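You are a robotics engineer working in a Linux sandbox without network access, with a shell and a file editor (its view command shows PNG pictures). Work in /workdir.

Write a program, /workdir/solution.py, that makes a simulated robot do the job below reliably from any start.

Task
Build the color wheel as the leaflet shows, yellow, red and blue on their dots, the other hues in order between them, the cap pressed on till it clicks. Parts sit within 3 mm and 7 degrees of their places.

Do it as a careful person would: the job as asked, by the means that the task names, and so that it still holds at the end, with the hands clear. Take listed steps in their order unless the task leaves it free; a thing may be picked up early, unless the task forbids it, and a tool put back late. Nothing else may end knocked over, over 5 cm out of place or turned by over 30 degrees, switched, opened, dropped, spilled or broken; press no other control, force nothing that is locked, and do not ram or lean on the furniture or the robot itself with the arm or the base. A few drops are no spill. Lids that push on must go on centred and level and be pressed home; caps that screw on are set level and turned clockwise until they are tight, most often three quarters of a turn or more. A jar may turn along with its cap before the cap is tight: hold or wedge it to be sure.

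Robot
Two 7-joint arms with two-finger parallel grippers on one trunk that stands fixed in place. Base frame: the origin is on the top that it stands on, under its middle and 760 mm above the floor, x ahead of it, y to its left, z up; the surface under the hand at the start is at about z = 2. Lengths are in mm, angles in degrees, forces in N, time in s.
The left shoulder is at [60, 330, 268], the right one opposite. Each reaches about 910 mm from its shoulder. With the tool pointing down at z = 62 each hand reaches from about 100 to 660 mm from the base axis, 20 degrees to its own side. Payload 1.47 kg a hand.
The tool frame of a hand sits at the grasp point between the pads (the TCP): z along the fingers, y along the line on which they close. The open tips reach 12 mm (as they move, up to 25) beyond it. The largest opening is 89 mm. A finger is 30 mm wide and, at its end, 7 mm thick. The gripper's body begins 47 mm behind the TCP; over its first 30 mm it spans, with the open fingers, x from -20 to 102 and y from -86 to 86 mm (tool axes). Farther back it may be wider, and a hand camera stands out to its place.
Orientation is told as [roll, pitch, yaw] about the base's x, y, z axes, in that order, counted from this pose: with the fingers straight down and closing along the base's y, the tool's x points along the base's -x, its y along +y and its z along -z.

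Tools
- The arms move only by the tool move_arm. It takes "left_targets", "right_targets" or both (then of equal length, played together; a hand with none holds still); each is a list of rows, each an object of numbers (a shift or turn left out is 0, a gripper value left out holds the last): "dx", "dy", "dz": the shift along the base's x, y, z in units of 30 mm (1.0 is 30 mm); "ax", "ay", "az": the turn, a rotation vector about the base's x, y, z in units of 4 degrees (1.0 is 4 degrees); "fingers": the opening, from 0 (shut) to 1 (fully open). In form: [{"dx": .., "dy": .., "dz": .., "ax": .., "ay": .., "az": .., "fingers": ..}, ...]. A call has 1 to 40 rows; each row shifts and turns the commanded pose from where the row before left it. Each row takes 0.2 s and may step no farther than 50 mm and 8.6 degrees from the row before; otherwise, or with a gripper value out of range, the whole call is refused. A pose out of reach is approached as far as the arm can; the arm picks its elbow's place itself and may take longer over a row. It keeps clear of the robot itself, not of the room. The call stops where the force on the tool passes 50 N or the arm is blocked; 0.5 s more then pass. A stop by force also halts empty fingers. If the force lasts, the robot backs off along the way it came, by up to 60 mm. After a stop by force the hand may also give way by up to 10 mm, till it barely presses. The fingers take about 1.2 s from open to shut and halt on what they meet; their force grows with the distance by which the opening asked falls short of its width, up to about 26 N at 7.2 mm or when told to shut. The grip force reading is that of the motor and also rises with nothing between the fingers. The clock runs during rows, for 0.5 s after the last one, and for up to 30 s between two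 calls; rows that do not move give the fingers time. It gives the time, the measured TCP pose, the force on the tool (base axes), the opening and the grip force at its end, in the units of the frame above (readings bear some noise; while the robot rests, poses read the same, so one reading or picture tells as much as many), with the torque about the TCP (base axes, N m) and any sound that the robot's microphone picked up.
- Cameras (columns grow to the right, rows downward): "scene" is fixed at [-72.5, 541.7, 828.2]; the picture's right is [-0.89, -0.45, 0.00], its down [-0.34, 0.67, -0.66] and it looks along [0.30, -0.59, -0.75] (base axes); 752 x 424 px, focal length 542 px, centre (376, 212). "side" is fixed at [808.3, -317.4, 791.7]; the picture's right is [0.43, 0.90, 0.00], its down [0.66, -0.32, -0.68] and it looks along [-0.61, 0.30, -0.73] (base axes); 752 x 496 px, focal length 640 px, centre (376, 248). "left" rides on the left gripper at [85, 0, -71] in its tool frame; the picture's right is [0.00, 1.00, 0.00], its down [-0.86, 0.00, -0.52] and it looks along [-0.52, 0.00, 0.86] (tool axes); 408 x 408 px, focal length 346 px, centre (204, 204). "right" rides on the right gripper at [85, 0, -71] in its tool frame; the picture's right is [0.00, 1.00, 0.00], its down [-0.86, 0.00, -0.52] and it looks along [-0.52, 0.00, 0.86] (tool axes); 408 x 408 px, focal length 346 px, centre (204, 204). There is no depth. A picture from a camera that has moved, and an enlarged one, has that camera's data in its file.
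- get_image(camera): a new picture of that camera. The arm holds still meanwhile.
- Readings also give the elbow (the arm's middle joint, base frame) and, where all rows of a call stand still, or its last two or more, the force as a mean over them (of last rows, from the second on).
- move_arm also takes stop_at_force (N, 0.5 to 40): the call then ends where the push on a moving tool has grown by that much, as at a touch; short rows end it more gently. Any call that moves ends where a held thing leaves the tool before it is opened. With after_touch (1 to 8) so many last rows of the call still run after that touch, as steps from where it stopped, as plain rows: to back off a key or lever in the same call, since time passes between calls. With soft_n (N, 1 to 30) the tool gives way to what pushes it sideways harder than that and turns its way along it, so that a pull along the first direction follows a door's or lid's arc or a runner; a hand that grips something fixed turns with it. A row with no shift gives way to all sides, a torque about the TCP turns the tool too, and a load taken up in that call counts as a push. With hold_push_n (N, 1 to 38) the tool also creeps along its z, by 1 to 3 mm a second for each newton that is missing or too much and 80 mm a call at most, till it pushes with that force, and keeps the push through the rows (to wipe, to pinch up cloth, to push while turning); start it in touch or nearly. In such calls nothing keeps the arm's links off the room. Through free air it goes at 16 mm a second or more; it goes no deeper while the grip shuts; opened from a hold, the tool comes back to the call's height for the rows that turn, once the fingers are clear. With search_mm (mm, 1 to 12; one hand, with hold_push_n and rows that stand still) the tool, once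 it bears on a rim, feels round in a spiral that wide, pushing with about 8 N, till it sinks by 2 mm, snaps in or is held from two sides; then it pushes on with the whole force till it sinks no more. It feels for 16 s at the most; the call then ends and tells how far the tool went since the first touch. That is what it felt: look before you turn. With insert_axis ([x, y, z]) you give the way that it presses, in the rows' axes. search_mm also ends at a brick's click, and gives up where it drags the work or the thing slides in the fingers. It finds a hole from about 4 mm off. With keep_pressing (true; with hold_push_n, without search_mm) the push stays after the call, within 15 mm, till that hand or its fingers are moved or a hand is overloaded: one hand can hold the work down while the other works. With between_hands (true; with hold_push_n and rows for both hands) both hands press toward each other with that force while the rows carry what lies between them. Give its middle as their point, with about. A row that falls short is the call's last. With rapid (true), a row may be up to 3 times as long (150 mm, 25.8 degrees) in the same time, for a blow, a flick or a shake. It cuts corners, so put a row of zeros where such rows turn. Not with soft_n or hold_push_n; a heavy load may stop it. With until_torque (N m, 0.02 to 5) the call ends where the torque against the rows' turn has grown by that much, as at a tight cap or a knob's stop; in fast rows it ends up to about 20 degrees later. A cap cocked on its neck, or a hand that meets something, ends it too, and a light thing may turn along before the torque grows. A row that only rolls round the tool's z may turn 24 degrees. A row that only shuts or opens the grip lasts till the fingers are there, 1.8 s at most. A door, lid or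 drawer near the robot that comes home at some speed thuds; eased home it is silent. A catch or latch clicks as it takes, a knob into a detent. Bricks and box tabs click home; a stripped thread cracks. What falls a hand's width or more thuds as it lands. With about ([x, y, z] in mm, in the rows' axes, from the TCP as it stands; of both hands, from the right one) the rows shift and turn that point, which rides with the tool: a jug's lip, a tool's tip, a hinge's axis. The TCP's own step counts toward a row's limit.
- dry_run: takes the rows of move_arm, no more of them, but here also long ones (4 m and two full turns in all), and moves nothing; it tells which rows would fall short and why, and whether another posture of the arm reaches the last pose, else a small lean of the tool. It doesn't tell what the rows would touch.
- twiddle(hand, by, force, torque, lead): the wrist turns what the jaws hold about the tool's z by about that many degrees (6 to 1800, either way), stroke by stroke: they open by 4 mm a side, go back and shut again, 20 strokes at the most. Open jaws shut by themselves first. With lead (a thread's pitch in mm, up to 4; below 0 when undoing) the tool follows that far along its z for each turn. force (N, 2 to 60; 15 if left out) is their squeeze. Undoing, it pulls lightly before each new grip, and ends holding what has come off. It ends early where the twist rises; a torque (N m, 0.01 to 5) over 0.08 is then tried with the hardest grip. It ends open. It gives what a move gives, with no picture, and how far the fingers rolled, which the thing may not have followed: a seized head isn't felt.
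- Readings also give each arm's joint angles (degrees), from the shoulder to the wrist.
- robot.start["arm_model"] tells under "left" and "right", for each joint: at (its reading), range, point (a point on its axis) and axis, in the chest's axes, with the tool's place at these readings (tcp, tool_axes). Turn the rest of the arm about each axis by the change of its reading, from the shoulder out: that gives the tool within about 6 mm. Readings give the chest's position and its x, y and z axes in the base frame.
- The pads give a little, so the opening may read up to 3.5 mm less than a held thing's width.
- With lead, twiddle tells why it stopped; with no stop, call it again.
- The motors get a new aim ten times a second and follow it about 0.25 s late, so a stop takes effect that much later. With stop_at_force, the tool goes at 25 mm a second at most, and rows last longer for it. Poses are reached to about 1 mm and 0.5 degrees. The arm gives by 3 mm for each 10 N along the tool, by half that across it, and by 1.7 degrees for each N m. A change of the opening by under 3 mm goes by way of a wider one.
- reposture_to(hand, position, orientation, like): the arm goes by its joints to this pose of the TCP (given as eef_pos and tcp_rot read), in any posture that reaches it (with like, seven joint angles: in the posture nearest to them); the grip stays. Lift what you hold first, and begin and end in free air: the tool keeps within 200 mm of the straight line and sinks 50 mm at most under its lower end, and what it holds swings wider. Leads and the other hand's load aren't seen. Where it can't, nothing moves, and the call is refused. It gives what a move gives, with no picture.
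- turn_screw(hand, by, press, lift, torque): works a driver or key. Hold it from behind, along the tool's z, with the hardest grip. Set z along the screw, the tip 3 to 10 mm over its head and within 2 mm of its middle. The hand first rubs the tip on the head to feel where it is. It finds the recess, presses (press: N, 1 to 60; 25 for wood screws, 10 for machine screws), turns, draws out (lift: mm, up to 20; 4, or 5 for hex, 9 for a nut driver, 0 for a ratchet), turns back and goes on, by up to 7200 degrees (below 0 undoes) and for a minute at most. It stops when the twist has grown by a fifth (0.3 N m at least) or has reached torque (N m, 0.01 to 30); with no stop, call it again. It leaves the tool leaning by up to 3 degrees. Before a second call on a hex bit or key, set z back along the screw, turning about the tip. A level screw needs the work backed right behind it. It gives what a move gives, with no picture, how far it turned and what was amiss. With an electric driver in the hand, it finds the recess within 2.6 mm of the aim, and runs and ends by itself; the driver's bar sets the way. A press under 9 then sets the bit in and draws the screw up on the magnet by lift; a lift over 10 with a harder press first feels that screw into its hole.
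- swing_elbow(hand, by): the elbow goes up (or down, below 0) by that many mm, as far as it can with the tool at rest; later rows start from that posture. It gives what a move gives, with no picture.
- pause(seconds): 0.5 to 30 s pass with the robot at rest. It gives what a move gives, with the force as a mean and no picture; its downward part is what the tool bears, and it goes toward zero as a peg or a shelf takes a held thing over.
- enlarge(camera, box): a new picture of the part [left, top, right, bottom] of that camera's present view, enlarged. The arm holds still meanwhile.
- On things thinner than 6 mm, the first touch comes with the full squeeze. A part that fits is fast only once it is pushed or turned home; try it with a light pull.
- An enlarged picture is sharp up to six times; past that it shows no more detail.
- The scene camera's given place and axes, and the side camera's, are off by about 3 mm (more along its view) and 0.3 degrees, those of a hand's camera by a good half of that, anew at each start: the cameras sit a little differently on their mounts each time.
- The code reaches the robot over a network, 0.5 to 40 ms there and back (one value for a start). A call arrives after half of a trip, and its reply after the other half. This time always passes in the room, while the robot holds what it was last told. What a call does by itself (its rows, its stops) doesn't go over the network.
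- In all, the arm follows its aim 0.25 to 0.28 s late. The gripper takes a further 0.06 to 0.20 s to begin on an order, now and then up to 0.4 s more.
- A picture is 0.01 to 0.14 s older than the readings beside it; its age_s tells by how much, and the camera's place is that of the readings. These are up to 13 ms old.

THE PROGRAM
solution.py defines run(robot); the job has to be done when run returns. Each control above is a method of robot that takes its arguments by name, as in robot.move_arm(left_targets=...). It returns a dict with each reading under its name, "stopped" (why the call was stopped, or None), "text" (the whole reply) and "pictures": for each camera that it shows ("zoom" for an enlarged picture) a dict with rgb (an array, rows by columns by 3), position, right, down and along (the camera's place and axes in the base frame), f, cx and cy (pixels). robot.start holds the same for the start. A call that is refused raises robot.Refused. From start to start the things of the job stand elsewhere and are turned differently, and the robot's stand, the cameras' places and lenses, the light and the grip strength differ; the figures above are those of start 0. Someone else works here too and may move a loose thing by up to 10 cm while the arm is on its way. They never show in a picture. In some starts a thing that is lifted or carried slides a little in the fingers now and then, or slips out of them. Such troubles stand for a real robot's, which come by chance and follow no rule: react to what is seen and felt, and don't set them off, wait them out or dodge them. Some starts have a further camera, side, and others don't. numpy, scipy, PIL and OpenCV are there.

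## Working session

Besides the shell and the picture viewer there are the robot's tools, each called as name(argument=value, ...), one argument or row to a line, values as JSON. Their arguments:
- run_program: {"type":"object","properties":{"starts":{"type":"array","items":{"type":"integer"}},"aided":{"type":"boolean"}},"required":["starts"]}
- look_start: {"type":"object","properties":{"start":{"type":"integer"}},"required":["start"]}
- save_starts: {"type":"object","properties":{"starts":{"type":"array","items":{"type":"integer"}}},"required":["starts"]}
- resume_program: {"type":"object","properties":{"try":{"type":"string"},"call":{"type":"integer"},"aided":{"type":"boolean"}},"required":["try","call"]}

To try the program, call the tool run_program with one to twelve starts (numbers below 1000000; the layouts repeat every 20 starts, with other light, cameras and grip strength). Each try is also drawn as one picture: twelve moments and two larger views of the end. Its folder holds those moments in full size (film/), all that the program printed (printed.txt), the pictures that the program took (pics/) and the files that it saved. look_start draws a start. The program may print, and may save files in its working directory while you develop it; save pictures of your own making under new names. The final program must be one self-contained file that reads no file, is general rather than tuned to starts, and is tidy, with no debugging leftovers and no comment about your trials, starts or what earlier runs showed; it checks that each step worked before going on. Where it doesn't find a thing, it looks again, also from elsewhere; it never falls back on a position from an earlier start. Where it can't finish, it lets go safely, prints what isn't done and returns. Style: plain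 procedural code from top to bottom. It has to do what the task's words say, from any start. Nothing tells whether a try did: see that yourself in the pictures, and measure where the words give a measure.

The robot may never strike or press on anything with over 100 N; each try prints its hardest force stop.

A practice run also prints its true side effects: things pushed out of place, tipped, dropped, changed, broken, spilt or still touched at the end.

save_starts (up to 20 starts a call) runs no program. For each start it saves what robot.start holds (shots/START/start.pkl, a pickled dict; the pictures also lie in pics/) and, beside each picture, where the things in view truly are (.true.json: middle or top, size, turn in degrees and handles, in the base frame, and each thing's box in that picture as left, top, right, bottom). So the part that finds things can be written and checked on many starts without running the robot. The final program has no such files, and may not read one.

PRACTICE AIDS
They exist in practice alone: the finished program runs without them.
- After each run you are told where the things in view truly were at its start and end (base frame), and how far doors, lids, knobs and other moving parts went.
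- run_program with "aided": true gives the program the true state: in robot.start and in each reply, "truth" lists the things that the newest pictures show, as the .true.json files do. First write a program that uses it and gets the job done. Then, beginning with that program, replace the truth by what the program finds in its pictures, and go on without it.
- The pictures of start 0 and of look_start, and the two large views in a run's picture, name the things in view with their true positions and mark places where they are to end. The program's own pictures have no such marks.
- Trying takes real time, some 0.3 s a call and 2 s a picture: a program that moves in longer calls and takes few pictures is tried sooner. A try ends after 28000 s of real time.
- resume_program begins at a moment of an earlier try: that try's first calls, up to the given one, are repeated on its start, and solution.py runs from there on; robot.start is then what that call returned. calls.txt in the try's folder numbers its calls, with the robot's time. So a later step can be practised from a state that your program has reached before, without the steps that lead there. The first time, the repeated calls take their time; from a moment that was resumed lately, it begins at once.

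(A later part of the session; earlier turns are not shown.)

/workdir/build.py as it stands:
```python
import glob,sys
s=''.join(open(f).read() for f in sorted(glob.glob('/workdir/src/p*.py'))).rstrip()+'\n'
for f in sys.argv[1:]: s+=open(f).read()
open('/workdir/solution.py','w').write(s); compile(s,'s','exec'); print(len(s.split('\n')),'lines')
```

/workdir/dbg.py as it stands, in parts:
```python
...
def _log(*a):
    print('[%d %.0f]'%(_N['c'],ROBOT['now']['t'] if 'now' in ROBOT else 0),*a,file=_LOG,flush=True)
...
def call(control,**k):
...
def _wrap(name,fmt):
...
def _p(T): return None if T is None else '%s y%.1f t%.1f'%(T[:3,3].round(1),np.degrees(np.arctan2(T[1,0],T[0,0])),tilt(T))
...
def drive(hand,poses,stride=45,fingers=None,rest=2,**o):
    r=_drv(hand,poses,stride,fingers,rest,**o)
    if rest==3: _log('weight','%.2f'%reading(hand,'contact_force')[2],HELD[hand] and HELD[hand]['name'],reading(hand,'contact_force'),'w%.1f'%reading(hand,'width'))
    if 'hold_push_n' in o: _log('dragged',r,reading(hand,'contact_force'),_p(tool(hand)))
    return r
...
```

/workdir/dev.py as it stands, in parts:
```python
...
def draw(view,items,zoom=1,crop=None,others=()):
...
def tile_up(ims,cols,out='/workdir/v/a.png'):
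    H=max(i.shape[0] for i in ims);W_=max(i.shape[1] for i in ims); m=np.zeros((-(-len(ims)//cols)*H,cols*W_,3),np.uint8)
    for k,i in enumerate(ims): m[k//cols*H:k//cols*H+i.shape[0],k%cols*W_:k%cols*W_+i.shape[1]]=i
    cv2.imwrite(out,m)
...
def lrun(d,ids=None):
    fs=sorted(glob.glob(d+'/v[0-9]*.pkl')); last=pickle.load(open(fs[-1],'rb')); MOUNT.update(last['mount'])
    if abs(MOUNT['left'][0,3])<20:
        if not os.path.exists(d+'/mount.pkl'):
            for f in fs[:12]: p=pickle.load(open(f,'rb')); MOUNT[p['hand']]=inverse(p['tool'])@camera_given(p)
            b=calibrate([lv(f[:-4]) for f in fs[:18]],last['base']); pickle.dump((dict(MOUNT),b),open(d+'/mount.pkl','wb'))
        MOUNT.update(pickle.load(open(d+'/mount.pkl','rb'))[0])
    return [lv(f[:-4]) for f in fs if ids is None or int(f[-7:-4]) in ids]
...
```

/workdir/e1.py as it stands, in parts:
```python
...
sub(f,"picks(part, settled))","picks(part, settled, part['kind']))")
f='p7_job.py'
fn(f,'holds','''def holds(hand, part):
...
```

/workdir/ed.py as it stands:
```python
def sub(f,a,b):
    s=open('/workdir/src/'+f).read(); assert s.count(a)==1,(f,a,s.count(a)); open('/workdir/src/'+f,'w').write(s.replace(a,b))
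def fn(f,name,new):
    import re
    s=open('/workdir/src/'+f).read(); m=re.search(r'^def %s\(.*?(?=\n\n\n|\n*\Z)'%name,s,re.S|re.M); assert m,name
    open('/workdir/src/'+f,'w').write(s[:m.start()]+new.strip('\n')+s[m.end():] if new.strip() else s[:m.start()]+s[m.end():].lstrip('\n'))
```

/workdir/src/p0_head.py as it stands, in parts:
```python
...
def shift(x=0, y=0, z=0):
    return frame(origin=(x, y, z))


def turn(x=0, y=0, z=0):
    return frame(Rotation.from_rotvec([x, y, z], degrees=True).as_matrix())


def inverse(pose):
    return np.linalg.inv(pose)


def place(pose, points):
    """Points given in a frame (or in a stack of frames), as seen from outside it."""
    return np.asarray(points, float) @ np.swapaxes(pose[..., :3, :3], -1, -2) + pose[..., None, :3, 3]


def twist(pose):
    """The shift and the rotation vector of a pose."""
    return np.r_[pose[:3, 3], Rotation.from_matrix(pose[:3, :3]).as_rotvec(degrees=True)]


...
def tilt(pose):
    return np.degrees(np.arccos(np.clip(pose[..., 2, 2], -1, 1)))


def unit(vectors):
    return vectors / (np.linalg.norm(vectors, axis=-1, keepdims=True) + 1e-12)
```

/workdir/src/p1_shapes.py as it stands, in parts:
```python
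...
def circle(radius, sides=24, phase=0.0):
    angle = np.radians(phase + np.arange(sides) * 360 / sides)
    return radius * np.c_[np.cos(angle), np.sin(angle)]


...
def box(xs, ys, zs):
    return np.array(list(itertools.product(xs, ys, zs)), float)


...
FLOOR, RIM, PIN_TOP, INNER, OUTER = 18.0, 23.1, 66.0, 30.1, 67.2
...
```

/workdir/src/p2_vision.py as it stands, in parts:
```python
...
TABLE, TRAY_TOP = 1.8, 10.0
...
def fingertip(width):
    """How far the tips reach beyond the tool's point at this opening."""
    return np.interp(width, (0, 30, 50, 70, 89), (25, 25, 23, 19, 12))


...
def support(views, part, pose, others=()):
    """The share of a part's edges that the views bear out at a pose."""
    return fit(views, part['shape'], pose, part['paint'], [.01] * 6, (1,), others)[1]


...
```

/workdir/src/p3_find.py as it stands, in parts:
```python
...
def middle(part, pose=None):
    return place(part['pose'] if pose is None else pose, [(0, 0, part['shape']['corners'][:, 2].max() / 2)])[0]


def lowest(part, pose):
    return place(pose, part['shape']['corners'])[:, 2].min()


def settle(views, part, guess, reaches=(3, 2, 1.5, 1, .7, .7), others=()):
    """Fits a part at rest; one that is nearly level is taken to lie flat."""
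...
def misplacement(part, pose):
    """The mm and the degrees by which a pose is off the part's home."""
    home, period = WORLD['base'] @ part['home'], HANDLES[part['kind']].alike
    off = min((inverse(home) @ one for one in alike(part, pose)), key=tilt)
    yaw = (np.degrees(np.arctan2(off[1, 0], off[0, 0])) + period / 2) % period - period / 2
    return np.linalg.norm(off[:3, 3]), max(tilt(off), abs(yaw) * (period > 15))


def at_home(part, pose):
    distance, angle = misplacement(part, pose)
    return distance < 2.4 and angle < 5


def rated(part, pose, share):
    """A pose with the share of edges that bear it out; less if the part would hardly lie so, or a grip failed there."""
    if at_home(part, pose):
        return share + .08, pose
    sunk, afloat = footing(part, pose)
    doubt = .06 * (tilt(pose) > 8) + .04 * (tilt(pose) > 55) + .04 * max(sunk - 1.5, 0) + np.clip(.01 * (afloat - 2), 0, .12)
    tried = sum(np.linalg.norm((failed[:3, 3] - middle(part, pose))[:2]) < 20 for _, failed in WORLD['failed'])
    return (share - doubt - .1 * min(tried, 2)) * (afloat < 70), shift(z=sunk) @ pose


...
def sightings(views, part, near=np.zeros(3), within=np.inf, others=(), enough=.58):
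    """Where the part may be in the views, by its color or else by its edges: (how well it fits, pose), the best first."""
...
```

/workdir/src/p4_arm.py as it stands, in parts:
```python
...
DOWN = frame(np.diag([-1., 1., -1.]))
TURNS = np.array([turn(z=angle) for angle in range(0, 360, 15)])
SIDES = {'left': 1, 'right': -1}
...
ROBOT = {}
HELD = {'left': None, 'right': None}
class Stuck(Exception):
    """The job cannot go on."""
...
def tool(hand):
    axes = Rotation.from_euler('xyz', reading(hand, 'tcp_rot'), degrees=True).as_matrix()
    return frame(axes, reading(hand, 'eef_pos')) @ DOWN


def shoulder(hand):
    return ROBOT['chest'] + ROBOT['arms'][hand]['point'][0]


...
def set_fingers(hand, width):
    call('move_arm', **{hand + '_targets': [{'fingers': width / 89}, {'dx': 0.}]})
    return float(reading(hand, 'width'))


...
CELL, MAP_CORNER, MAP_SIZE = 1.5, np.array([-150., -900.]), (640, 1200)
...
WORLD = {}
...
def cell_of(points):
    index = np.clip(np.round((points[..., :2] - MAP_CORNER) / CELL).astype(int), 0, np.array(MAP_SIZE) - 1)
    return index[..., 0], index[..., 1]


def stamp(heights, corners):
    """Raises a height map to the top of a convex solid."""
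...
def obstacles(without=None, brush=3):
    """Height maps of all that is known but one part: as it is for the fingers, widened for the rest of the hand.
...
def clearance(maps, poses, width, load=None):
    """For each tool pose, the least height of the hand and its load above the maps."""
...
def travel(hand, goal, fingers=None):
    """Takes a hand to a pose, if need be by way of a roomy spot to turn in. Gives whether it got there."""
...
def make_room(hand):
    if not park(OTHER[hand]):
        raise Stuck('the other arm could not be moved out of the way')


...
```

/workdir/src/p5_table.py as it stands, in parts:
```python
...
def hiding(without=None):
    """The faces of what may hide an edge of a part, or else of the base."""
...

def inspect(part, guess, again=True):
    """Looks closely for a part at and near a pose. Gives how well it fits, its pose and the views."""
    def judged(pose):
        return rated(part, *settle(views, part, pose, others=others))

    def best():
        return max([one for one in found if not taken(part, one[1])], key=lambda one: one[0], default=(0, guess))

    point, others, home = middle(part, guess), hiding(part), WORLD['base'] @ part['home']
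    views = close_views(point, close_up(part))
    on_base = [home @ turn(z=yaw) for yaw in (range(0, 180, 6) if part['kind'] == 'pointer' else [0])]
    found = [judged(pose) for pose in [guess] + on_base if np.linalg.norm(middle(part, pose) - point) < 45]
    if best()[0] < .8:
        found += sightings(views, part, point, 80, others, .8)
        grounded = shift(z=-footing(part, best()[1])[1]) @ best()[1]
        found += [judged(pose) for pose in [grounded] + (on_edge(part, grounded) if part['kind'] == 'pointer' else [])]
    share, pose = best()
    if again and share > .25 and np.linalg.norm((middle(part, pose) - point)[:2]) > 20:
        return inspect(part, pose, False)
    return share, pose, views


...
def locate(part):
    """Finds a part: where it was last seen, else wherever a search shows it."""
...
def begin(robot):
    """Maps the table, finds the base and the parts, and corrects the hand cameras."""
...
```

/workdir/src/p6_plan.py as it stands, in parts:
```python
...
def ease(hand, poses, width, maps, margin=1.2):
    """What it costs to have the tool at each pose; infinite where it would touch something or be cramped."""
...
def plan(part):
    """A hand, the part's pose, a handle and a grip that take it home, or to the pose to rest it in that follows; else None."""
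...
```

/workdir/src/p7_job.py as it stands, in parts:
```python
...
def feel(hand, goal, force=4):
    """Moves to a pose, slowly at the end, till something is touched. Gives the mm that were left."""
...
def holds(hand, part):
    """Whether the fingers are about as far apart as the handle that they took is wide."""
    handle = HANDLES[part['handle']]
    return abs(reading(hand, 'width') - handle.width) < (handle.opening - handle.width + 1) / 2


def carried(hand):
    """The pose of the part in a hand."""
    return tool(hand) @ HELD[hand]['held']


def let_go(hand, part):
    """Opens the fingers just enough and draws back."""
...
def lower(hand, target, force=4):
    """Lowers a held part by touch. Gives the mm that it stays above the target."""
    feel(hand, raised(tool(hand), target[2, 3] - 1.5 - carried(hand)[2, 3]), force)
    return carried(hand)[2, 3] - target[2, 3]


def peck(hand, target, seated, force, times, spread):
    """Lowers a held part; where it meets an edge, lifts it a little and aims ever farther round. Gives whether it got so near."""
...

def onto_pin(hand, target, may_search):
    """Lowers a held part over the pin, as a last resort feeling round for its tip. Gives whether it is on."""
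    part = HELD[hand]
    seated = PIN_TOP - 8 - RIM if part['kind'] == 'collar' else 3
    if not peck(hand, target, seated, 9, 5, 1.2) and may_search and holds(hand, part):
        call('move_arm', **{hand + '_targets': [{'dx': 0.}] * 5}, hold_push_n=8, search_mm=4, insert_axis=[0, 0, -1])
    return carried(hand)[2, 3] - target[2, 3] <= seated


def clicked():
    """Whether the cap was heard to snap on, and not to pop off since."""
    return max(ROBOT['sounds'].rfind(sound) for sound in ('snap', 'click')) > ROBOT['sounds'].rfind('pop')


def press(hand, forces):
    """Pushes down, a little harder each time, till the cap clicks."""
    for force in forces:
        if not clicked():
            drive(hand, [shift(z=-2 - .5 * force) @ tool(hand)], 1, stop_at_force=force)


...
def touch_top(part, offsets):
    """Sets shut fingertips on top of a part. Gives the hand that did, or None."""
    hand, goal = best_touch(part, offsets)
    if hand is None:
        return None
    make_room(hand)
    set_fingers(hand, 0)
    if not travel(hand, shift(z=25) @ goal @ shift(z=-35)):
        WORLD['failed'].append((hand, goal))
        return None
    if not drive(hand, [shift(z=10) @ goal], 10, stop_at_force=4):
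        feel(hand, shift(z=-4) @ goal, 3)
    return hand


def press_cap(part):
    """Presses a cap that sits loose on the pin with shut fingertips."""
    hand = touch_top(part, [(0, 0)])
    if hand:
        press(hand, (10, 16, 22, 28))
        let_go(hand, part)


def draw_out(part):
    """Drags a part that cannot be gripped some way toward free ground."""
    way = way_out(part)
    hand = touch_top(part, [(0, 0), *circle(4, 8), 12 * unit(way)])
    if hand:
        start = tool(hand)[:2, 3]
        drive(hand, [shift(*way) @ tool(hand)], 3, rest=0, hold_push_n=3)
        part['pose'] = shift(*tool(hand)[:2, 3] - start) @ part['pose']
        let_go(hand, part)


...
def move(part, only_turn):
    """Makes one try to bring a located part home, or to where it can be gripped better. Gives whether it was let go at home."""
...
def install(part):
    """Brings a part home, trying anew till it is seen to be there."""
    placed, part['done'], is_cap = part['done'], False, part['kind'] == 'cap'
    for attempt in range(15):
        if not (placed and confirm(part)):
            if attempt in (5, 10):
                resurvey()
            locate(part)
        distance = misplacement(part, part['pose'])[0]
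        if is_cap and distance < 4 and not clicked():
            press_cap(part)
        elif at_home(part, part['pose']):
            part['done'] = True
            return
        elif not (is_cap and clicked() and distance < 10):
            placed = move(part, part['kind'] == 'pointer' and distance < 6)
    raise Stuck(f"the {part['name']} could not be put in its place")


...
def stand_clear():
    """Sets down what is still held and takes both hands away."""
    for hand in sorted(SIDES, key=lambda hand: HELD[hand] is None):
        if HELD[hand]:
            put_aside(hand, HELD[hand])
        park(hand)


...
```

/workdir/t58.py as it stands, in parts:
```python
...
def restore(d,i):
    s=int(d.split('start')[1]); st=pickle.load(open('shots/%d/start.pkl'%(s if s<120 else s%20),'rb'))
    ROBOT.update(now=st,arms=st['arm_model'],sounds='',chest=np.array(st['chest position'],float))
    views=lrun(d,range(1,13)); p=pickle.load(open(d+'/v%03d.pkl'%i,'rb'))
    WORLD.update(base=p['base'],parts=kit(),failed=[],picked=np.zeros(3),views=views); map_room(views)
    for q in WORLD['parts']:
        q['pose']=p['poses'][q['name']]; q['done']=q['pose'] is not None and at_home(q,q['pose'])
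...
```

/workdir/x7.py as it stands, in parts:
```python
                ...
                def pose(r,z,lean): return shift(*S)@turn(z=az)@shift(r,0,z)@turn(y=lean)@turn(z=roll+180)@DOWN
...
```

View /workdir/v/a.png

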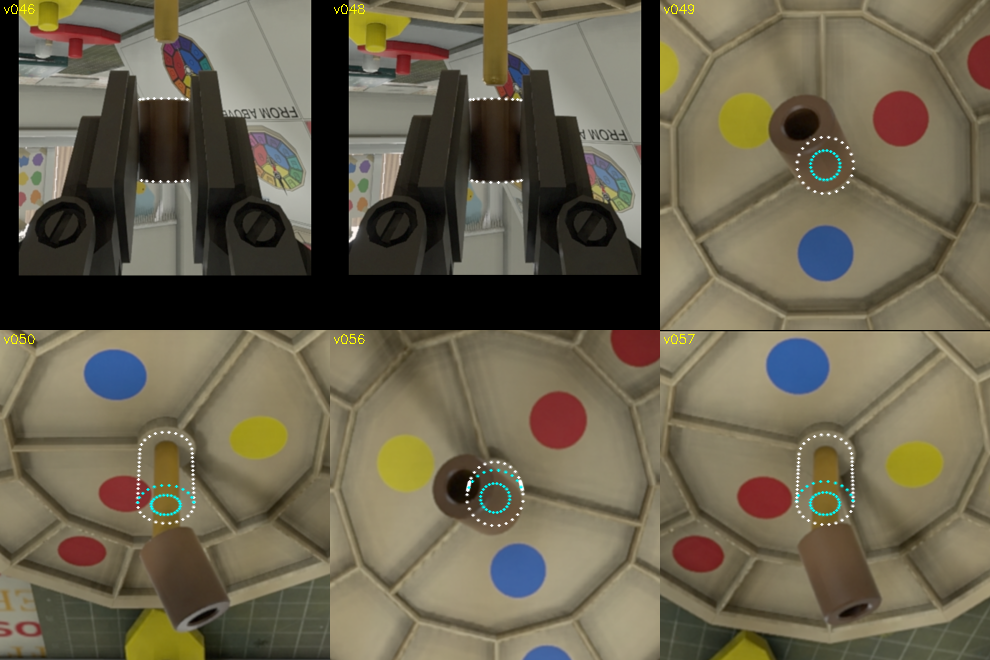

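```bash
cd /workdir && for f in runs/03[0-7]_start*/log.txt; do grep -v " look \| travel " $f | grep -B6 -A2 " dragged " | grep "inspect\|dragged\|touch_top" | sed 's/  */ /g' | cut -c1-140 | head -8 | sed "s|^|${f:5:12} |"; done | head -24
cat > t72.py <<'E'
from t58 import *
ims=[]
for d,k,ids in (('runs/041_start17',-3,(49,56)),('runs/037_start158',-2,(187,192,194))):
  for i in ids:
    restore(d,i); part=WORLD['parts'][k]; vs=lrun(d,[i,i+1]); home=WORLD['base']@part['home']; others=hiding(part)
    t=time.time()
    G=[WORLD['base']@shift(z=PIN_TOP)@turn(*a)@shift(z=-4) for r in (22,36) for a in circle(r,8)]
    found=[settle(vs,part,g,others=others) for g in G]
    found.sort(key=lambda o:-o[1])
    for p,s in found[:3]: print(i,round(s,2),twist(inverse(WORLD['base']@shift(z=PIN_TOP))@p),round(time.time()-t,1),round(support(vs,part,p),2))
    ims+= [draw(v,[(part['shape'],found[0][0])],crop=(middle(part,found[0][0]),70 if k==-2 else 35,250)) for v in vs]
tile_up(ims,4)
E
OMP_NUM_THREADS=1 python t72.py; sed -n '/^def settle/,/^def footing/p' src/p3_find.py; sed -n '/^def support/,/^def calibrate/p' src/p2_vision.py; sed -n '/^def hiding/,/^def set_base/p' src/p5_table.py;  sed -n '/^def lowest/,/^def settle/p' src/p3_find.py
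```

```text
036_start0/l [231 373] inspect red tile 0.41 [251.5 -41.6 20.3] y-89.9 t0.0 mid [251.5 -41.6 32.8] v[57, 58] true [239.0, 95.0, 21.0] y-8.0 t121 (5.4s)
036_start0/l [243 400] inspect red tile 0.84 [245.7 104.1 27.9] y152.2 t121.4 mid [239.5 95.4 21.4] v[61, 62] true [239.0, 95.0, 21.0] y-8.0 t121 
036_start0/l [243 400] inspect red tile 0.84 [245.7 104.1 27.9] y152.2 t121.4 mid [239.5 95.4 21.4] v[61, 62] true [239.0, 95.0, 21.0] y-8.0 t121 (2.4s)
036_start0/l [248 417] touch_top left ('[240.3 95.8 68.9] y-90.0 t168.1', array([ 0. , 0.4, -0.2])) 
036_start0/l [249 419] dragged None [ 1.6 -1.1 4.4] [247.5 121.2 73.3] y-90.0 t168.0
036_start0/l [258 433] inspect red tile 0.38 [250.3 118.5 25.7] y-132.1 t91.2 mid [247. 106.5 25.4] v[63, 64] true [247.0, 107.0, 26.0] y72.0 t90 (2.1s)
036_start0/l [270 459] inspect red tile 0.36 [250.7 118.7 25.4] y2.1 t89.2 mid [247.1 106.8 25.6] v[67, 68] true [247.0, 107.0, 26.0] y72.0 t90 (2.9s)
036_start0/l [493 843] inspect green tile 0.81 [241.8 56. 19.9] y-115.4 t121.3 mid [231.7 59.2 13.4] v[124, 125] true [232.0, 59.0, 13.0] y45.0 t121 
036_start17/ [642 1101] inspect cap 0.76 [ 318.7 -378.9 18.1] y111.1 t90.5 mid [ 315.6 -385.7 18. ] v[150, 151] (2.8s)
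036_start17/ [647 1142] touch_top right ('[ 316.2 -384.9 51. ] y-149.9 t168.0', array([0.1, 0.2, 1. ])) 
036_start17/ [648 1144] dragged None [ 0.5 -0.3 0.7] [ 315.5 -412.9 52.8] y-150.4 t167.8
036_start17/ [657 1155] inspect cap 0.65 [ 311.6 -398.1 16.1] y1.8 t49.8 mid [ 317.4 -397.9 21. ] v[152, 153] (3.1s)
036_start17/ [663 1182] inspect cap 0.39 [ 320.1 -398. 11.4] y-8.6 t5.6 mid [ 319.4 -398. 18.9] v[154, 155] (3.7s)
036_start17/ [771 1364] inspect cap 0.79 [ 245.3 -187.5 20.1] y4.1 t0.0 mid [ 245.3 -187.5 27.6] v[182, 183] (4.0s)
036_start17/ [771 1364] inspect cap 0.79 [ 245.3 -187.5 20.1] y4.1 t0.0 mid [ 245.3 -187.5 27.6] v[182, 183] (8.4s)
036_start17/ [776 1384] touch_top right ('[ 245. -187.5 62.2] y30.0 t168.1', array([0.2, 0.8, 0.1])) 
036_start5/l [593 989] inspect pointer 0.75 [ 229. -259.6 11.9] y15.7 t6.4 mid [ 228.4 -259.6 17.2] v[135, 136] (3.9s)
036_start5/l [598 1007] touch_top right ('[ 227.9 -260.5 50.5] y30.0 t168.0', array([ 0.3, -0.7, 1. ])) 
036_start5/l [599 1009] dragged None [0.4 0.7 0.3] [ 219.9 -288. 46.1] y30.0 t168.0
036_start5/l [614 1037] inspect pointer 0.74 [ 227.5 -261.6 12.1] y18.6 t5.9 mid [ 227. -261.8 17.4] v[139, 140] (4.1s)
036_start5/l [614 1037] inspect pointer 0.74 [ 227.5 -261.6 12.1] y18.6 t5.9 mid [ 227. -261.8 17.4] v[139, 140] (7.9s)
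036_start5/l [619 1054] touch_top right ('[ 227.1 -262. 50.2] y14.9 t168.2', array([ 0.7, -0.4, 0.8])) 
036_start5/l [620 1057] dragged None [ 1. 0.9 -0.5] [ 213.2 -286.1 47.7] y14.9 t168.2
036_start5/l [635 1085] inspect pointer 0.76 [ 225.7 -265.7 11.5] y16.0 t6.4 mid [ 225.2 -266.1 16.8] v[143, 144] (5.4s)
49 0.77 [ 0.45 -0.07 -4.89 18.03 22.36 13.42] 1.4 0.66
49 0.43 [ 0.96 -0.33 -5.11 11.41 13.02 15.51] 1.4 0.36
49 0.42 [  0.52  -0.62  -6.13   0.26  21.4  -16.51] 1.4 0.32
56 0.8 [ 0.23  0.17 -4.18 16.91 23.51  6.19] 1.4 0.72
56 0.56 [  0.59  -0.38  -3.22   2.3   19.75 -12.88] 1.4 0.52
56 0.54 [ 0.43 -0.36 -3.3   4.46 21.35 -9.4 ] 1.4 0.51
187 0.58 [  1.25   0.02  -4.14   2.07 -38.79  -0.01] 2.6 0.39
187 0.25 [  1.24   0.57  -5.04  15.71 -33.39   2.64] 2.6 0.17
187 0.24 [  0.51  -0.12  -4.86  -2.19 -25.44  -0.1 ] 2.6 0.13
192 0.4 [  0.15   0.48  -4.39   4.08 -38.03   1.03] 2.5 0.23
192 0.23 [ -0.     0.78  -4.47   4.25 -30.84   1.37] 2.5 0.11
192 0.18 [  1.57  -0.17  -4.77 -18.18 -27.32  -0.34] 2.5 0.09
194 0.49 [  0.18   0.29  -4.09   2.28 -38.51   0.33] 2.4 0.26
194 0.25 [  1.83   0.64  -2.52   3.36 -32.82   1.91] 2.4 0.13
194 0.2 [  1.49   0.17  -4.18  14.4  -31.15   1.61] 2.4 0.1
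def settle(views, part, guess, reaches=(3, 2, 1.5, 1, .7, .7), others=()):
    """Fits a part at rest; one that is nearly level is taken to lie flat."""
    flat, play = (15, 15, 5, .2, .2, 20), (15, 15, 5, 10, 10, 20)
    pose, share = fit(views, part['shape'], guess, part['paint'], play, reaches, others, frame(origin=middle(part, guess)))
    start, stages = (pose, reaches[-3:]) if tilt(pose) < 8 else (guess, reaches)
    if tilt(start) < 8:
        level = frame(Rotation.align_vectors([(0, 0, 1)], [start[:3, 2]])[0].as_matrix() @ start[:3, :3], start[:3, 3])
        level, as_good = fit(views, part['shape'], level, part['paint'], flat, stages, others)
        if as_good > share - .03:
            pose, share, play = level, as_good, flat
    if part['on_pin']:  # Shade spoils these parts' dull colors, so their bare edges count as much.
        pose, bare = fit(views, part['shape'], pose, None, play, reaches[-3:], others, frame(origin=middle(part, pose)))
        share = min((share + bare) / 2, 2 * share)
    return pose, share


def footing(part, pose):
def support(views, part, pose, others=()):
    """The share of a part's edges that the views bear out at a pose."""
    return fit(views, part['shape'], pose, part['paint'], [.01] * 6, (1,), others)[1]


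def calibrate(views, pose):
def hiding(without=None):
    """The faces of what may hide an edge of a part, or else of the base."""
    solids = [(part['pose'], planes) for part in WORLD['parts'] for planes in part['shape']['faces']
              if part is not without and part['pose'] is not None]
    if without is not None:
        solids += [(WORLD['base'], planes) for planes in [faces(BASE_BODY)] + BASE['faces']]
    return [moved_faces(pose, planes) for pose, planes in solids]


def set_base(pose):
def lowest(part, pose):
    return place(pose, part['shape']['corners'])[:, 2].min()


def settle(views, part, guess, reaches=(3, 2, 1.5, 1, .7, .7), others=()):
```

View /workdir/v/a.png

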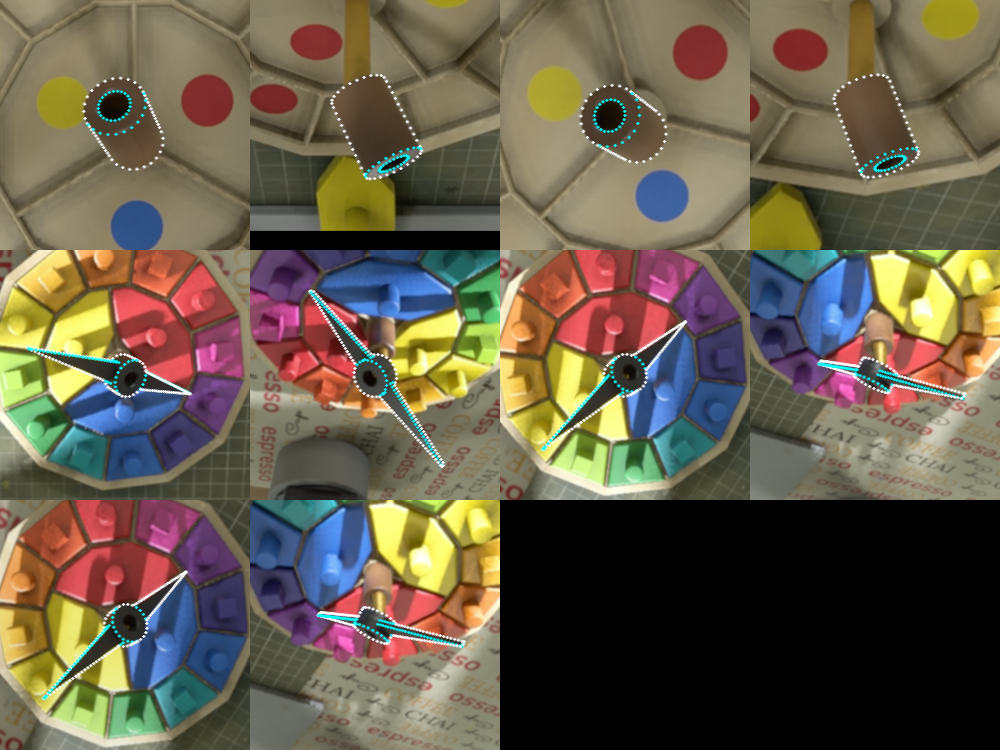

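```bash
cd /workdir; sed -n '/^def obstacles/,/^def shell/p;/^def clearance/,/^def forearm/p;/^def drive/,/^def set_fingers/p' src/p4_arm.py; sed -n '/^def backed/,/^def grip_costs/p' src/p6_plan.py; grep -n "dragged" dbg.py
```

```text
def drive(hand, poses, stride=45, fingers=None, rest=2, **options):
    """Moves a hand through the poses and lets it come to rest. Gives why it was stopped, or None."""
    rows = rows_along(tool(hand), poses, stride, fingers=fingers) + [{'dx': 0.}] * rest
    for first in range(0, len(rows), 40):
        stopped = call('move_arm', **{hand + '_targets': rows[first:first + 40]}, **options)['stopped']
        if stopped:
            return stopped
    return None


def set_fingers(hand, width):
def obstacles(without=None, brush=3):
    """Height maps of all that is known but one part: as it is for the fingers, widened for the rest of the hand.

    For a part that is hard to get at, the room that is left to spare for the leaflet and the low things is drawn in."""
    heights = WORLD['room'].copy()
    if without is not None and without['pose'] is not None:
        need = min(without['hemmed in'], 3)
        heights = np.where(heights > CLUTTER, cv2.erode(heights, disc(6 * need)), heights)
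        heights[(heights == CLUTTER) & (np.linalg.norm(map_cells() - middle(without)[:2], axis=2) < 50 + 20 * need)] = TABLE
    if WORLD['base'] is not None:
        for corners in [BASE_BODY] + BASE['solids']:
            stamp(heights, place(WORLD['base'], corners))
    for part in WORLD['parts']:
        if part is not without and part['pose'] is not None:
            for corners in part['shape']['solids']:
                stamp(heights, place(part['pose'], corners))
    return [cv2.dilate(heights, disc(n)) for n in (brush, brush + 10)]


def shell(xs, ys, zs, spacing):
def clearance(maps, poses, width, load=None):
    """For each tool pose, the least height of the hand and its load above the maps."""
    def above(heights, points):
        placed = (place(some, points) for some in np.array_split(poses, len(poses) // 200 + 1))
        return np.concatenate([(some[..., 2] - heights[cell_of(some)]).min(1) for some in placed])

    gap = np.minimum(above(maps[0], finger_points(width)), above(maps[1], BULK) - 6)
    return gap if load is None else np.minimum(gap, above(maps[0], load))


def forearm_clearance(maps, hand, angles):
def backed(poses, distance):
    """Tool poses drawn back from a grip, as near to straight up as the pads allow."""
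    closing, drawn = poses[..., :3, 1], poses.copy()
    drawn[..., :3, 3] += distance * unit(np.array([0, 0, 1]) - closing[..., 2:] * closing)
    return drawn


def ease(hand, poses, width, maps, margin=1.2):
    """What it costs to have the tool at each pose; infinite where it would touch something or be cramped."""
    lean = tilt(poses @ DOWN)
    cost, at = np.full(len(poses), np.inf), np.nonzero(lean < 62)[0]
    if len(at):
        coarse = np.c_[poses[at, :3, :3].reshape(-1, 9) * 50, (poses[at, :2, 3] - poses[at[0], :2, 3]) / 70].round()
        _, one, same = np.unique(coarse, axis=0, return_index=True, return_inverse=True)
        angles, slack = postures(hand, poses[at[one]])
        slack = np.where(forearm_clearance(maps, hand, angles) > 0, slack, -99)[same.ravel()]
        slack = np.min([slack, column_gap(hand, poses[at]), column_gap(hand, backed(poses[at], APPROACH))], 0)
        at, slack = at[slack > 4], slack[slack > 4]
        gap, roomy = clearance(maps, poses[at], width), clearance([maps[1]] * 2, poses[at], width) > 0
        stretch = np.linalg.norm(poses[at, :2, 3] - shoulder(hand)[:2], axis=1)
        cost[at] = np.where(gap > margin, (lean[at] / 12) ** 2 + np.maximum(25 - slack, 0) ** 2 / 50 + np.maximum(3 - gap, 0)
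                            + 1.5 * ~roomy + np.maximum(stretch - 400, 0) / 60, np.inf)
    for failed in (pose for other, pose in WORLD['failed'] if other == hand):
        near = np.linalg.norm(poses[:, :3, 3] - failed[:3, 3], axis=1) < 40
        cost += near * (3 + 12 * ((poses[:, :3, :3] * failed[:3, :3]).sum((1, 2)) > 2.8))
    return cost


def grip_costs(hand, handle, pose, width, maps, wanted=slice(None)):
76:    if 'hold_push_n' in o: _log('dragged',r,reading(hand,'contact_force'),_p(tool(hand)))
```

```bash
cd /workdir && python - <<'E'
from ed import *
fn('p6_plan.py','way_out','''def ways_out(part):
    """Short level shifts that take a part away from what stands round it, the arms' columns and the leaflet, and their costs."""
    free = obstacles(part)[0] < lowest(part, part['pose']) + 2
    room = cv2.distanceTransform(free.astype(np.uint8), cv2.DIST_L2, 5) * CELL
    ways = circle(34)
    paths = middle(part)[:2] + np.linspace(.25, 1, 4)[:, None, None] * ways
    reach = np.min([np.linalg.norm(paths - shoulder(hand)[:2], axis=2) for hand in SIDES], 0)
    costs = (.25 * np.maximum(paths[..., 0], 300) - .5 * np.minimum(room[cell_of(paths)], 50) - .3 * np.minimum(reach, 220)).mean(0)
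    better = costs.argsort()[:14]
    return ways[better], costs[better]''')
fn('p6_plan.py','best_touch','''def fingertips_at(part, offsets):
    """Tool poses with shut fingertips on or beside a part, as many for each offset from its middle, and the tips' heights."""
    turned = np.concatenate([TURNS @ turn(y=lean) @ turn(z=roll) @ DOWN for lean in (0, 15, 30, 42, 52) for roll in range(0, 360, 90)])
    points = place(turned, box((-15.5, 15.5), (-7, 7), (fingertip(0),)))
    low = points[..., 2:] < points[..., 2:].min(1, keepdims=True) + .1
    turned[:, :3, 3] = middle(part) - (points * low).sum(1) / low.sum(1)
    poses = np.concatenate([shift(*offset) @ turned for offset in offsets])
    heights = np.full(MAP_SIZE, lowest(part, part['pose']) + 2)
    for corners in part['shape']['solids']:
        stamp(heights, place(part['pose'], corners))
    drops = clearance([heights] * 2, poses, 0)
    poses[:, 2, 3] -= drops
    return poses, middle(part)[2] - drops


def best_stroke(part, starts, ways, extra=0):
    """The hand, the tool pose and the level shift from there that suit shut fingers best, of those given; else None."""
    maps, ends = obstacles(part), starts.copy()
    ends[:, :2, 3] += ways
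    costs = {hand: np.maximum(ease(hand, starts, 0, maps), ease(hand, ends, 0, maps)) + extra for hand in SIDES}
    hand = min(SIDES, key=lambda hand: costs[hand].min())
    index = costs[hand].argmin()
    return (hand if np.isfinite(costs[hand][index]) else None), starts[index], ways[index]


def best_push(part):
    """The stroke that begins behind a part, below its top, and takes it toward free ground."""
    ways, costs = ways_out(part)
    starts, tips = fingertips_at(part, [-behind * unit(way) for way in ways for behind in (16, 25)])
    starts[:, 2, 3] += 1.5
    which = np.arange(len(starts)) * len(ways) // len(starts)
    too_high = tips > place(part['pose'], part['shape']['corners'])[:, 2].max() - 5
    return best_stroke(part, starts, ways[which], np.where(too_high, np.inf, costs[which]))''')
fn('p7_job.py','touch_top','''def reach_down(hand, goal):
    """Brings shut fingertips down to a pose, or to what they touch on the way. Gives whether the hand got over it."""
    make_room(hand)
    set_fingers(hand, 0)
    if not travel(hand, shift(z=30) @ goal @ shift(z=-35)):
        WORLD['failed'].append((hand, goal))
        return False
    if not drive(hand, [shift(z=25) @ goal], 10, stop_at_force=4):
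        feel(hand, goal, 3)
    return True''')
fn('p7_job.py','press_cap','''def press_cap(part):
    """Presses a cap that sits loose on the pin with shut fingertips."""
    poses, _ = fingertips_at(part, [(0, 0)])
    hand, goal, _ = best_stroke(part, poses, np.zeros((len(poses), 2)))
    if hand and reach_down(hand, shift(z=-4) @ goal):
        press(hand, (10, 16, 22, 28))
        let_go(hand, part)''')
fn('p7_job.py','draw_out','''def push_out(part):
    """Pushes a part that cannot be gripped some way toward free ground."""
    hand, start, way = best_push(part)
    if hand and reach_down(hand, start):
        drive(hand, [shift(*way) @ tool(hand)], 3, stop_at_force=4)
        part['pose'] = shift(*.7 * (tool(hand) - start)[:2, 3]) @ part['pose']
        let_go(hand, part)''')
sub('p7_job.py','        draw_out(part)\n','        push_out(part)\n')
fn('p7_job.py','onto_pin','''def onto_pin(hand, target, may_search):
    """Lowers a held part over the pin, as a last resort feeling round for its tip.

    Gives whether it went right down: one that stops part way has tipped in the fingers."""
    def high():
        return carried(hand)[2, 3] - target[2, 3]

    part = HELD[hand]
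    threaded = max(WORLD['base'][2, 3] + PIN_TOP - 6 - lowest(part, target), 3)
    if not peck(hand, target, threaded, 9, 5, 1.2) and may_search and holds(hand, part):
        call('move_arm', **{hand + '_targets': [{'dx': 0.}] * 5}, hold_push_n=8, search_mm=4, insert_axis=[0, 0, -1])
    if 5 < high() <= threaded:
        lower(hand, target, 9)
    return high() <= min(threaded, 5)''')
sub('p7_job.py','''        distance = misplacement(part, part['pose'])[0]
        if is_cap and distance < 4 and not clicked():''','''        distance, angle = misplacement(part, part['pose'])
        if is_cap and distance < 4 and angle < 15 and not clicked():''')
sub('p3_find.py','''def rated(part, pose, share):''','''def perched(part, pose):
    """Whether a part hangs aslant on the pin's tip."""
    tip = place(WORLD['base'], [(0, 0, PIN_TOP - 4.5)])[0]
    return part['on_pin'] and np.linalg.norm(pose[:3, 3] - tip) < 3 and 10 < tilt(pose) < 50


def rated(part, pose, share):''')
sub('p3_find.py','''    if at_home(part, pose):
        return share + .08, pose''','''    if at_home(part, pose) or perched(part, pose):
        return share + .08, pose''')
sub('p5_table.py','''def inspect(part, guess, again=True):''','''def perches(part):
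    """Poses in which a part may hang aslant on the pin's tip."""
    tip = WORLD['base'] @ shift(z=PIN_TOP - 4.5)
    if part['kind'] == 'pointer':
        return [tip @ turn(z=yaw) @ turn(y=38) for yaw in range(0, 360, 10)]
    return [tip @ turn(*axis) for axis in circle(29, 16) if part['on_pin']]


def inspect(part, guess, again=True):''')
sub('p5_table.py','''    if best()[0] < .8:
        found += sightings(views, part, point, 80, others, .8)
''','''    if best()[0] < .8:
        found += [judged(pose) for pose in perches(part) if np.linalg.norm(middle(part, pose) - point) < 60]
        found += sightings(views, part, point, 80, others, .8)
''')
E
grep -n "way_out\|best_touch\|touch_top\|draw_out" src/*.py; sed -n '/^def taken/,/^def close_up/p' src/p5_table.py
sed -i "/best_touch/d" dbg.py; cat >> dbg.py <<'E'
_wrap('best_stroke',lambda r,p,*o:'%s %s lean %.0f way %s'%(r[0],r[1][:3,3].round(1),tilt(r[1]@DOWN),r[2].round()))
_wrap('push_out',lambda r,p:'%s'%middle(p).round(1))
E
cat > t73.py <<'E'
from t58 import *
import dev
for d,k,ids in (('runs/041_start17',-3,(56,)),('runs/037_start158',-2,(194,))):
  for i in ids:
    restore(d,i); part=WORLD['parts'][k]; vs=lrun(d,[i,i+1]); dev.close_views=lambda *a:vs; t=time.time()
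    s,p,_=inspect(part,part['pose'],False); print(d,i,round(s,2),middle(part,p),tilt(p),round(time.time()-t,1))
    part['pose']=p; part['done']=False; t=time.time(); w=plan(part); print('  plan',w and (w[0],tilt(w[1]@w[3]@DOWN),tilt(w[3]@DOWN),w[4] is not None),round(time.time()-t,1))
restore('runs/041_start17',30); part=WORLD['parts'][3]
for r in (97,105,112,125,200):
  for a in (-55,-20,30):
    part['pose']=shift(*shoulder('left')[:2]+circle(r,1,a)[0],TABLE); part['hemmed in']=2; t=time.time()
    h,s,w=best_push(part); print(r,a,h,'lean %.0f'%tilt(s@DOWN),'r after %.0f'%np.linalg.norm(middle(part)[:2]+.8*w-shoulder('left')[:2]),round(time.time()-t,1))
E
OMP_NUM_THREADS=1 python t73.py
```

```text
def taken(part, pose):
    """Whether another part is known to lie there."""
    return any(other is not part and other['pose'] is not None and np.linalg.norm(middle(other) - middle(part, pose)) < 10
               for other in WORLD['parts'])


def close_up(part):
runs/041_start17 56 0.9 [ 272.77 -196.56   74.22] 28.628404004591 2.9
  plan ('right', np.float64(14.620511829414877), np.float64(15.000000000000018), False) 2.8
runs/037_start158 194 0.57 [222.4   -3.1   67.78] 38.80721634876867 16.1
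  plan ('right', np.float64(38.80721634876867), np.float64(0.0), False) 0.1
97 -55 None lean 0 r after 116 1.3
97 -20 None lean 0 r after 124 1.2
97 30 None lean 0 r after 124 1.4
105 -55 left lean 30 r after 104 1.5
105 -20 None lean 0 r after 132 1.8
105 30 left lean 30 r after 108 1.6
112 -55 left lean 30 r after 126 2.0
112 -20 left lean 42 r after 130 1.9
112 30 left lean 30 r after 115 1.5
125 -55 left lean 30 r after 126 2.0
125 -20 left lean 30 r after 152 2.1
125 30 left lean 30 r after 152 2.1
200 -55 left lean 30 r after 206 3.1
200 -20 left lean 30 r after 226 3.1
200 30 left lean 30 r after 227 2.6
```

```bash
cd /workdir && cat > x8.py <<'E'

# ======== rig: perch, bias, cap press, push
_D={'todo':None,'until':1e9}
_call2=call
def call(control,**k):
    if ROBOT['now']['t']>_D['until']: _D['until']=1e9; raise Stuck('rig time')
    return _call2(control,**k)
_op=onto_pin
def onto_pin(hand,target,m):
    b=_D['todo']; _D['todo']=None; part=HELD[hand]
    if b=='perch':
        a=36 if part['kind']=='pointer' else 28; T=tool(hand); c=np.r_[carried(hand)[:2,3],lowest(part,carried(hand))]
        G=min((shift(*c)@turn(*s*a*T[:3,1])@shift(*-c)@T for s in (1,-1)),key=lambda G:tilt(G@DOWN))
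        drive(hand,[G],5); feel(hand,shift(z=-8.3)@G,2); _log('RIGPERCH',part['name'],_p(carried(hand))); return True
    if b is not None:
        _log('RIGBIAS',part['name'],b); T=tool(hand); w=b*unit(np.cross(T[:3,1],(0,0,1)))
        target=shift(*w)@target; drive(hand,[shift(*w)@T],2)
    return _op(hand,target,m)
def build(robot):
    global press
    begin(robot); P={p['name']:p for p in WORLD['parts']}
    _pr=press
    def press(hand,forces):
        if len(forces)>2: _pr(hand,forces)
    try:
        for n,todo in (('collar',('perch',)),('pointer',('perch',2.,-2.))):
            p=P[n]; locate(p)
            for b in todo:
                if n=='collar' and tilt(p['pose'])>45: b=None
                _D.update(until=ROBOT['now']['t']+(330 if b else 600),todo=b)
                p['done']=False; p['done']=move(p,False); install(p)
        _D['until']=ROBOT['now']['t']+250; install(P['cap'])
    except Stuck as e:
        _log('RIGFAIL',e); _D['until']=1e9; stand_clear()
    _D['until']=ROBOT['now']['t']+120
    t=P['blue tile']; locate(t); push_out(t); locate(t); _D['until']=1e9
E
python build.py dbg.py x8.py; rm -rf src_bak14; cp -r src src_bak14
```

```text
1947 lines
```

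run_program(
  starts=[158,9,17],
  aided=true,
)

```text
start 158: the program ran to its end; ended at 727 s after 447 calls; force stops 0; side effects: none; picture: runs/042_start158/film.png
truly, at the start (base frame, mm): color wheel base middle [222.0, -6.0, 34.0], turned 158.0 degrees; yellow tile middle [267.0, 265.0, 23.0], turned -90.0 degrees; amber tile middle [320.0, 201.0, 21.0], turned -15.0 degrees; orange tile middle [209.0, 320.0, 23.0], turned 90.0 degrees; vermilion tile middle [325.0, 375.0, 21.0], turned -80.0 degrees; red tile middle [202.0, 181.0, 23.0], turned -100.0 degrees; magenta tile middle [325.0, 320.0, 21.0], turned -105.0 degrees; violet tile middle [181.0, 416.0, 19.0], turned -7.0 degrees; indigo tile middle [267.0, 320.0, 21.0], turned -98.0 degrees; blue tile middle [325.0, 265.0, 23.0], turned 80.0 degrees; teal tile middle [167.0, 241.0, 17.0], turned -89.0 degrees; green tile middle [267.0, 210.0, 23.0], turned 90.0 degrees; lime tile middle [267.0, 375.0, 21.0], turned 80.0 degrees; yellow center piece middle [265.0, -213.0, 23.0], turned -90.0 degrees; red center piece middle [323.0, -213.0, 23.0], turned -90.0 degrees; blue center piece middle [207.0, -213.0, 23.0], turned -90.0 degrees
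truly, at the end (base frame, mm): color wheel base middle [221.0, -4.0, 34.0], turned 158.0 degrees; yellow tile middle [267.0, 265.0, 23.0], turned -90.0 degrees; amber tile middle [320.0, 201.0, 21.0], turned -15.0 degrees; orange tile middle [209.0, 320.0, 23.0], turned 90.0 degrees; vermilion tile middle [325.0, 375.0, 21.0], turned -80.0 degrees; red tile middle [202.0, 181.0, 23.0], turned -100.0 degrees; magenta tile middle [325.0, 320.0, 21.0], turned -105.0 degrees; violet tile middle [181.0, 416.0, 19.0], turned -7.0 degrees; indigo tile middle [267.0, 320.0, 21.0], turned -98.0 degrees; blue tile middle [308.0, 241.0, 23.0], turned 80.0 degrees; teal tile middle [167.0, 241.0, 17.0], turned -89.0 degrees; green tile middle [267.0, 210.0, 23.0], turned 90.0 degrees; lime tile middle [267.0, 375.0, 21.0], turned 80.0 degrees; yellow center piece middle [265.0, -213.0, 23.0], turned -90.0 degrees; red center piece middle [323.0, -213.0, 23.0], turned -90.0 degrees; blue center piece middle [207.0, -213.0, 23.0], turned -90.0 degrees
Not done: blue center piece, red center piece, yellow center piece, blue tile, red tile, yellow tile, green tile, violet tile, orange tile, lime tile, teal tile, indigo tile, magenta tile, vermilion tile, amber tile.

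start 9: the program ran to its end; ended at 639 s after 414 calls; force stops 0; side effects: none; picture: runs/042_start9/film.png
truly, at the start (base frame, mm): color wheel base middle [240.0, -69.0, 34.0], turned -179.0 degrees; yellow tile middle [267.0, 165.0, 23.0], turned -90.0 degrees; amber tile middle [333.0, 95.0, 21.0], turned 25.0 degrees; orange tile middle [209.0, 220.0, 23.0], turned 90.0 degrees; vermilion tile middle [325.0, 275.0, 21.0], turned -80.0 degrees; red tile middle [209.0, 110.0, 23.0], turned -105.0 degrees; magenta tile middle [325.0, 220.0, 21.0], turned -105.0 degrees; violet tile middle [213.0, 294.0, 23.0], turned 175.0 degrees; indigo tile middle [267.0, 220.0, 21.0], turned -98.0 degrees; blue tile middle [325.0, 165.0, 23.0], turned 80.0 degrees; teal tile middle [209.0, 165.0, 21.0], turned -80.0 degrees; green tile middle [267.0, 110.0, 23.0], turned 90.0 degrees; lime tile middle [267.0, 275.0, 21.0], turned 80.0 degrees; yellow center piece middle [265.0, -290.0, 23.0], turned -94.0 degrees; red center piece middle [322.0, -294.0, 23.0], turned -94.0 degrees; blue center piece middle [179.0, -274.0, 23.0], turned -150.0 degrees
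truly, at the end (base frame, mm): color wheel base middle [239.0, -67.0, 34.0], turned -179.0 degrees; yellow tile middle [267.0, 165.0, 23.0], turned -90.0 degrees; amber tile middle [333.0, 95.0, 21.0], turned 25.0 degrees; orange tile middle [209.0, 220.0, 23.0], turned 90.0 degrees; vermilion tile middle [325.0, 275.0, 21.0], turned -80.0 degrees; red tile middle [209.0, 110.0, 23.0], turned -105.0 degrees; magenta tile middle [325.0, 220.0, 21.0], turned -105.0 degrees; violet tile middle [213.0, 294.0, 23.0], turned 175.0 degrees; indigo tile middle [267.0, 220.0, 21.0], turned -98.0 degrees; blue tile middle [317.0, 151.0, 23.0], turned 81.0 degrees; teal tile middle [209.0, 165.0, 21.0], turned -80.0 degrees; green tile middle [267.0, 110.0, 23.0], turned 90.0 degrees; lime tile middle [267.0, 275.0, 21.0], turned 80.0 degrees; yellow center piece middle [265.0, -290.0, 23.0], turned -94.0 degrees; red center piece middle [322.0, -294.0, 23.0], turned -94.0 degrees; blue center piece middle [179.0, -274.0, 23.0], turned -150.0 degrees
Not done: blue center piece, red center piece, yellow center piece, blue tile, red tile, yellow tile, green tile, violet tile, orange tile, lime tile, teal tile, indigo tile, magenta tile, vermilion tile, amber tile.

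start 17: the program ran to its end; ended at 886 s after 399 calls; force stops 0; side effects: none; picture: runs/042_start17/film.png
truly, at the start (base frame, mm): color wheel base middle [268.0, -194.0, 35.0], turned -89.0 degrees; yellow tile middle [267.0, 65.0, 23.0], turned -90.0 degrees; amber tile middle [363.0, -31.0, 18.0], turned -107.0 degrees; orange tile middle [209.0, 120.0, 23.0], turned 90.0 degrees; vermilion tile middle [331.0, 192.0, 21.0], turned -96.0 degrees; red tile middle [185.0, -35.0, 17.0], turned -81.0 degrees; magenta tile middle [342.0, 125.0, 21.0], turned 96.0 degrees; violet tile middle [162.0, 182.0, 18.0], turned 75.0 degrees; indigo tile middle [267.0, 120.0, 21.0], turned -98.0 degrees; blue tile middle [325.0, 65.0, 23.0], turned 80.0 degrees; teal tile middle [208.0, 23.0, 21.0], turned -9.0 degrees; green tile middle [290.0, -28.0, 20.0], turned 33.0 degrees; lime tile middle [267.0, 175.0, 21.0], turned 80.0 degrees; yellow center piece middle [268.0, -346.0, 20.0], turned -88.0 degrees; red center piece middle [316.0, -435.0, 23.0], turned 179.0 degrees; blue center piece middle [207.0, -413.0, 23.0], turned -90.0 degrees
truly, at the end (base frame, mm): color wheel base middle [268.0, -194.0, 35.0], turned -89.0 degrees; yellow tile middle [267.0, 65.0, 23.0], turned -90.0 degrees; amber tile middle [363.0, -31.0, 18.0], turned -107.0 degrees; orange tile middle [209.0, 120.0, 23.0], turned 90.0 degrees; vermilion tile middle [331.0, 192.0, 21.0], turned -96.0 degrees; red tile middle [185.0, -35.0, 17.0], turned -81.0 degrees; magenta tile middle [342.0, 125.0, 21.0], turned 96.0 degrees; violet tile middle [162.0, 182.0, 18.0], turned 75.0 degrees; indigo tile middle [267.0, 120.0, 21.0], turned -98.0 degrees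; blue tile middle [333.0, 34.0, 23.0], turned 77.0 degrees; teal tile middle [208.0, 23.0, 21.0], turned -9.0 degrees; green tile middle [290.0, -28.0, 20.0], turned 33.0 degrees; lime tile middle [267.0, 175.0, 21.0], turned 80.0 degrees; yellow center piece middle [268.0, -346.0, 20.0], turned -88.0 degrees; red center piece middle [316.0, -435.0, 23.0], turned 179.0 degrees; blue center piece middle [207.0, -413.0, 23.0], turned -90.0 degrees
Not done: blue center piece, red center piece, yellow center piece, blue tile, red tile, yellow tile, green tile, violet tile, orange tile, lime tile, teal tile, indigo tile, magenta tile, vermilion tile, amber tile, pointer, cap.
```

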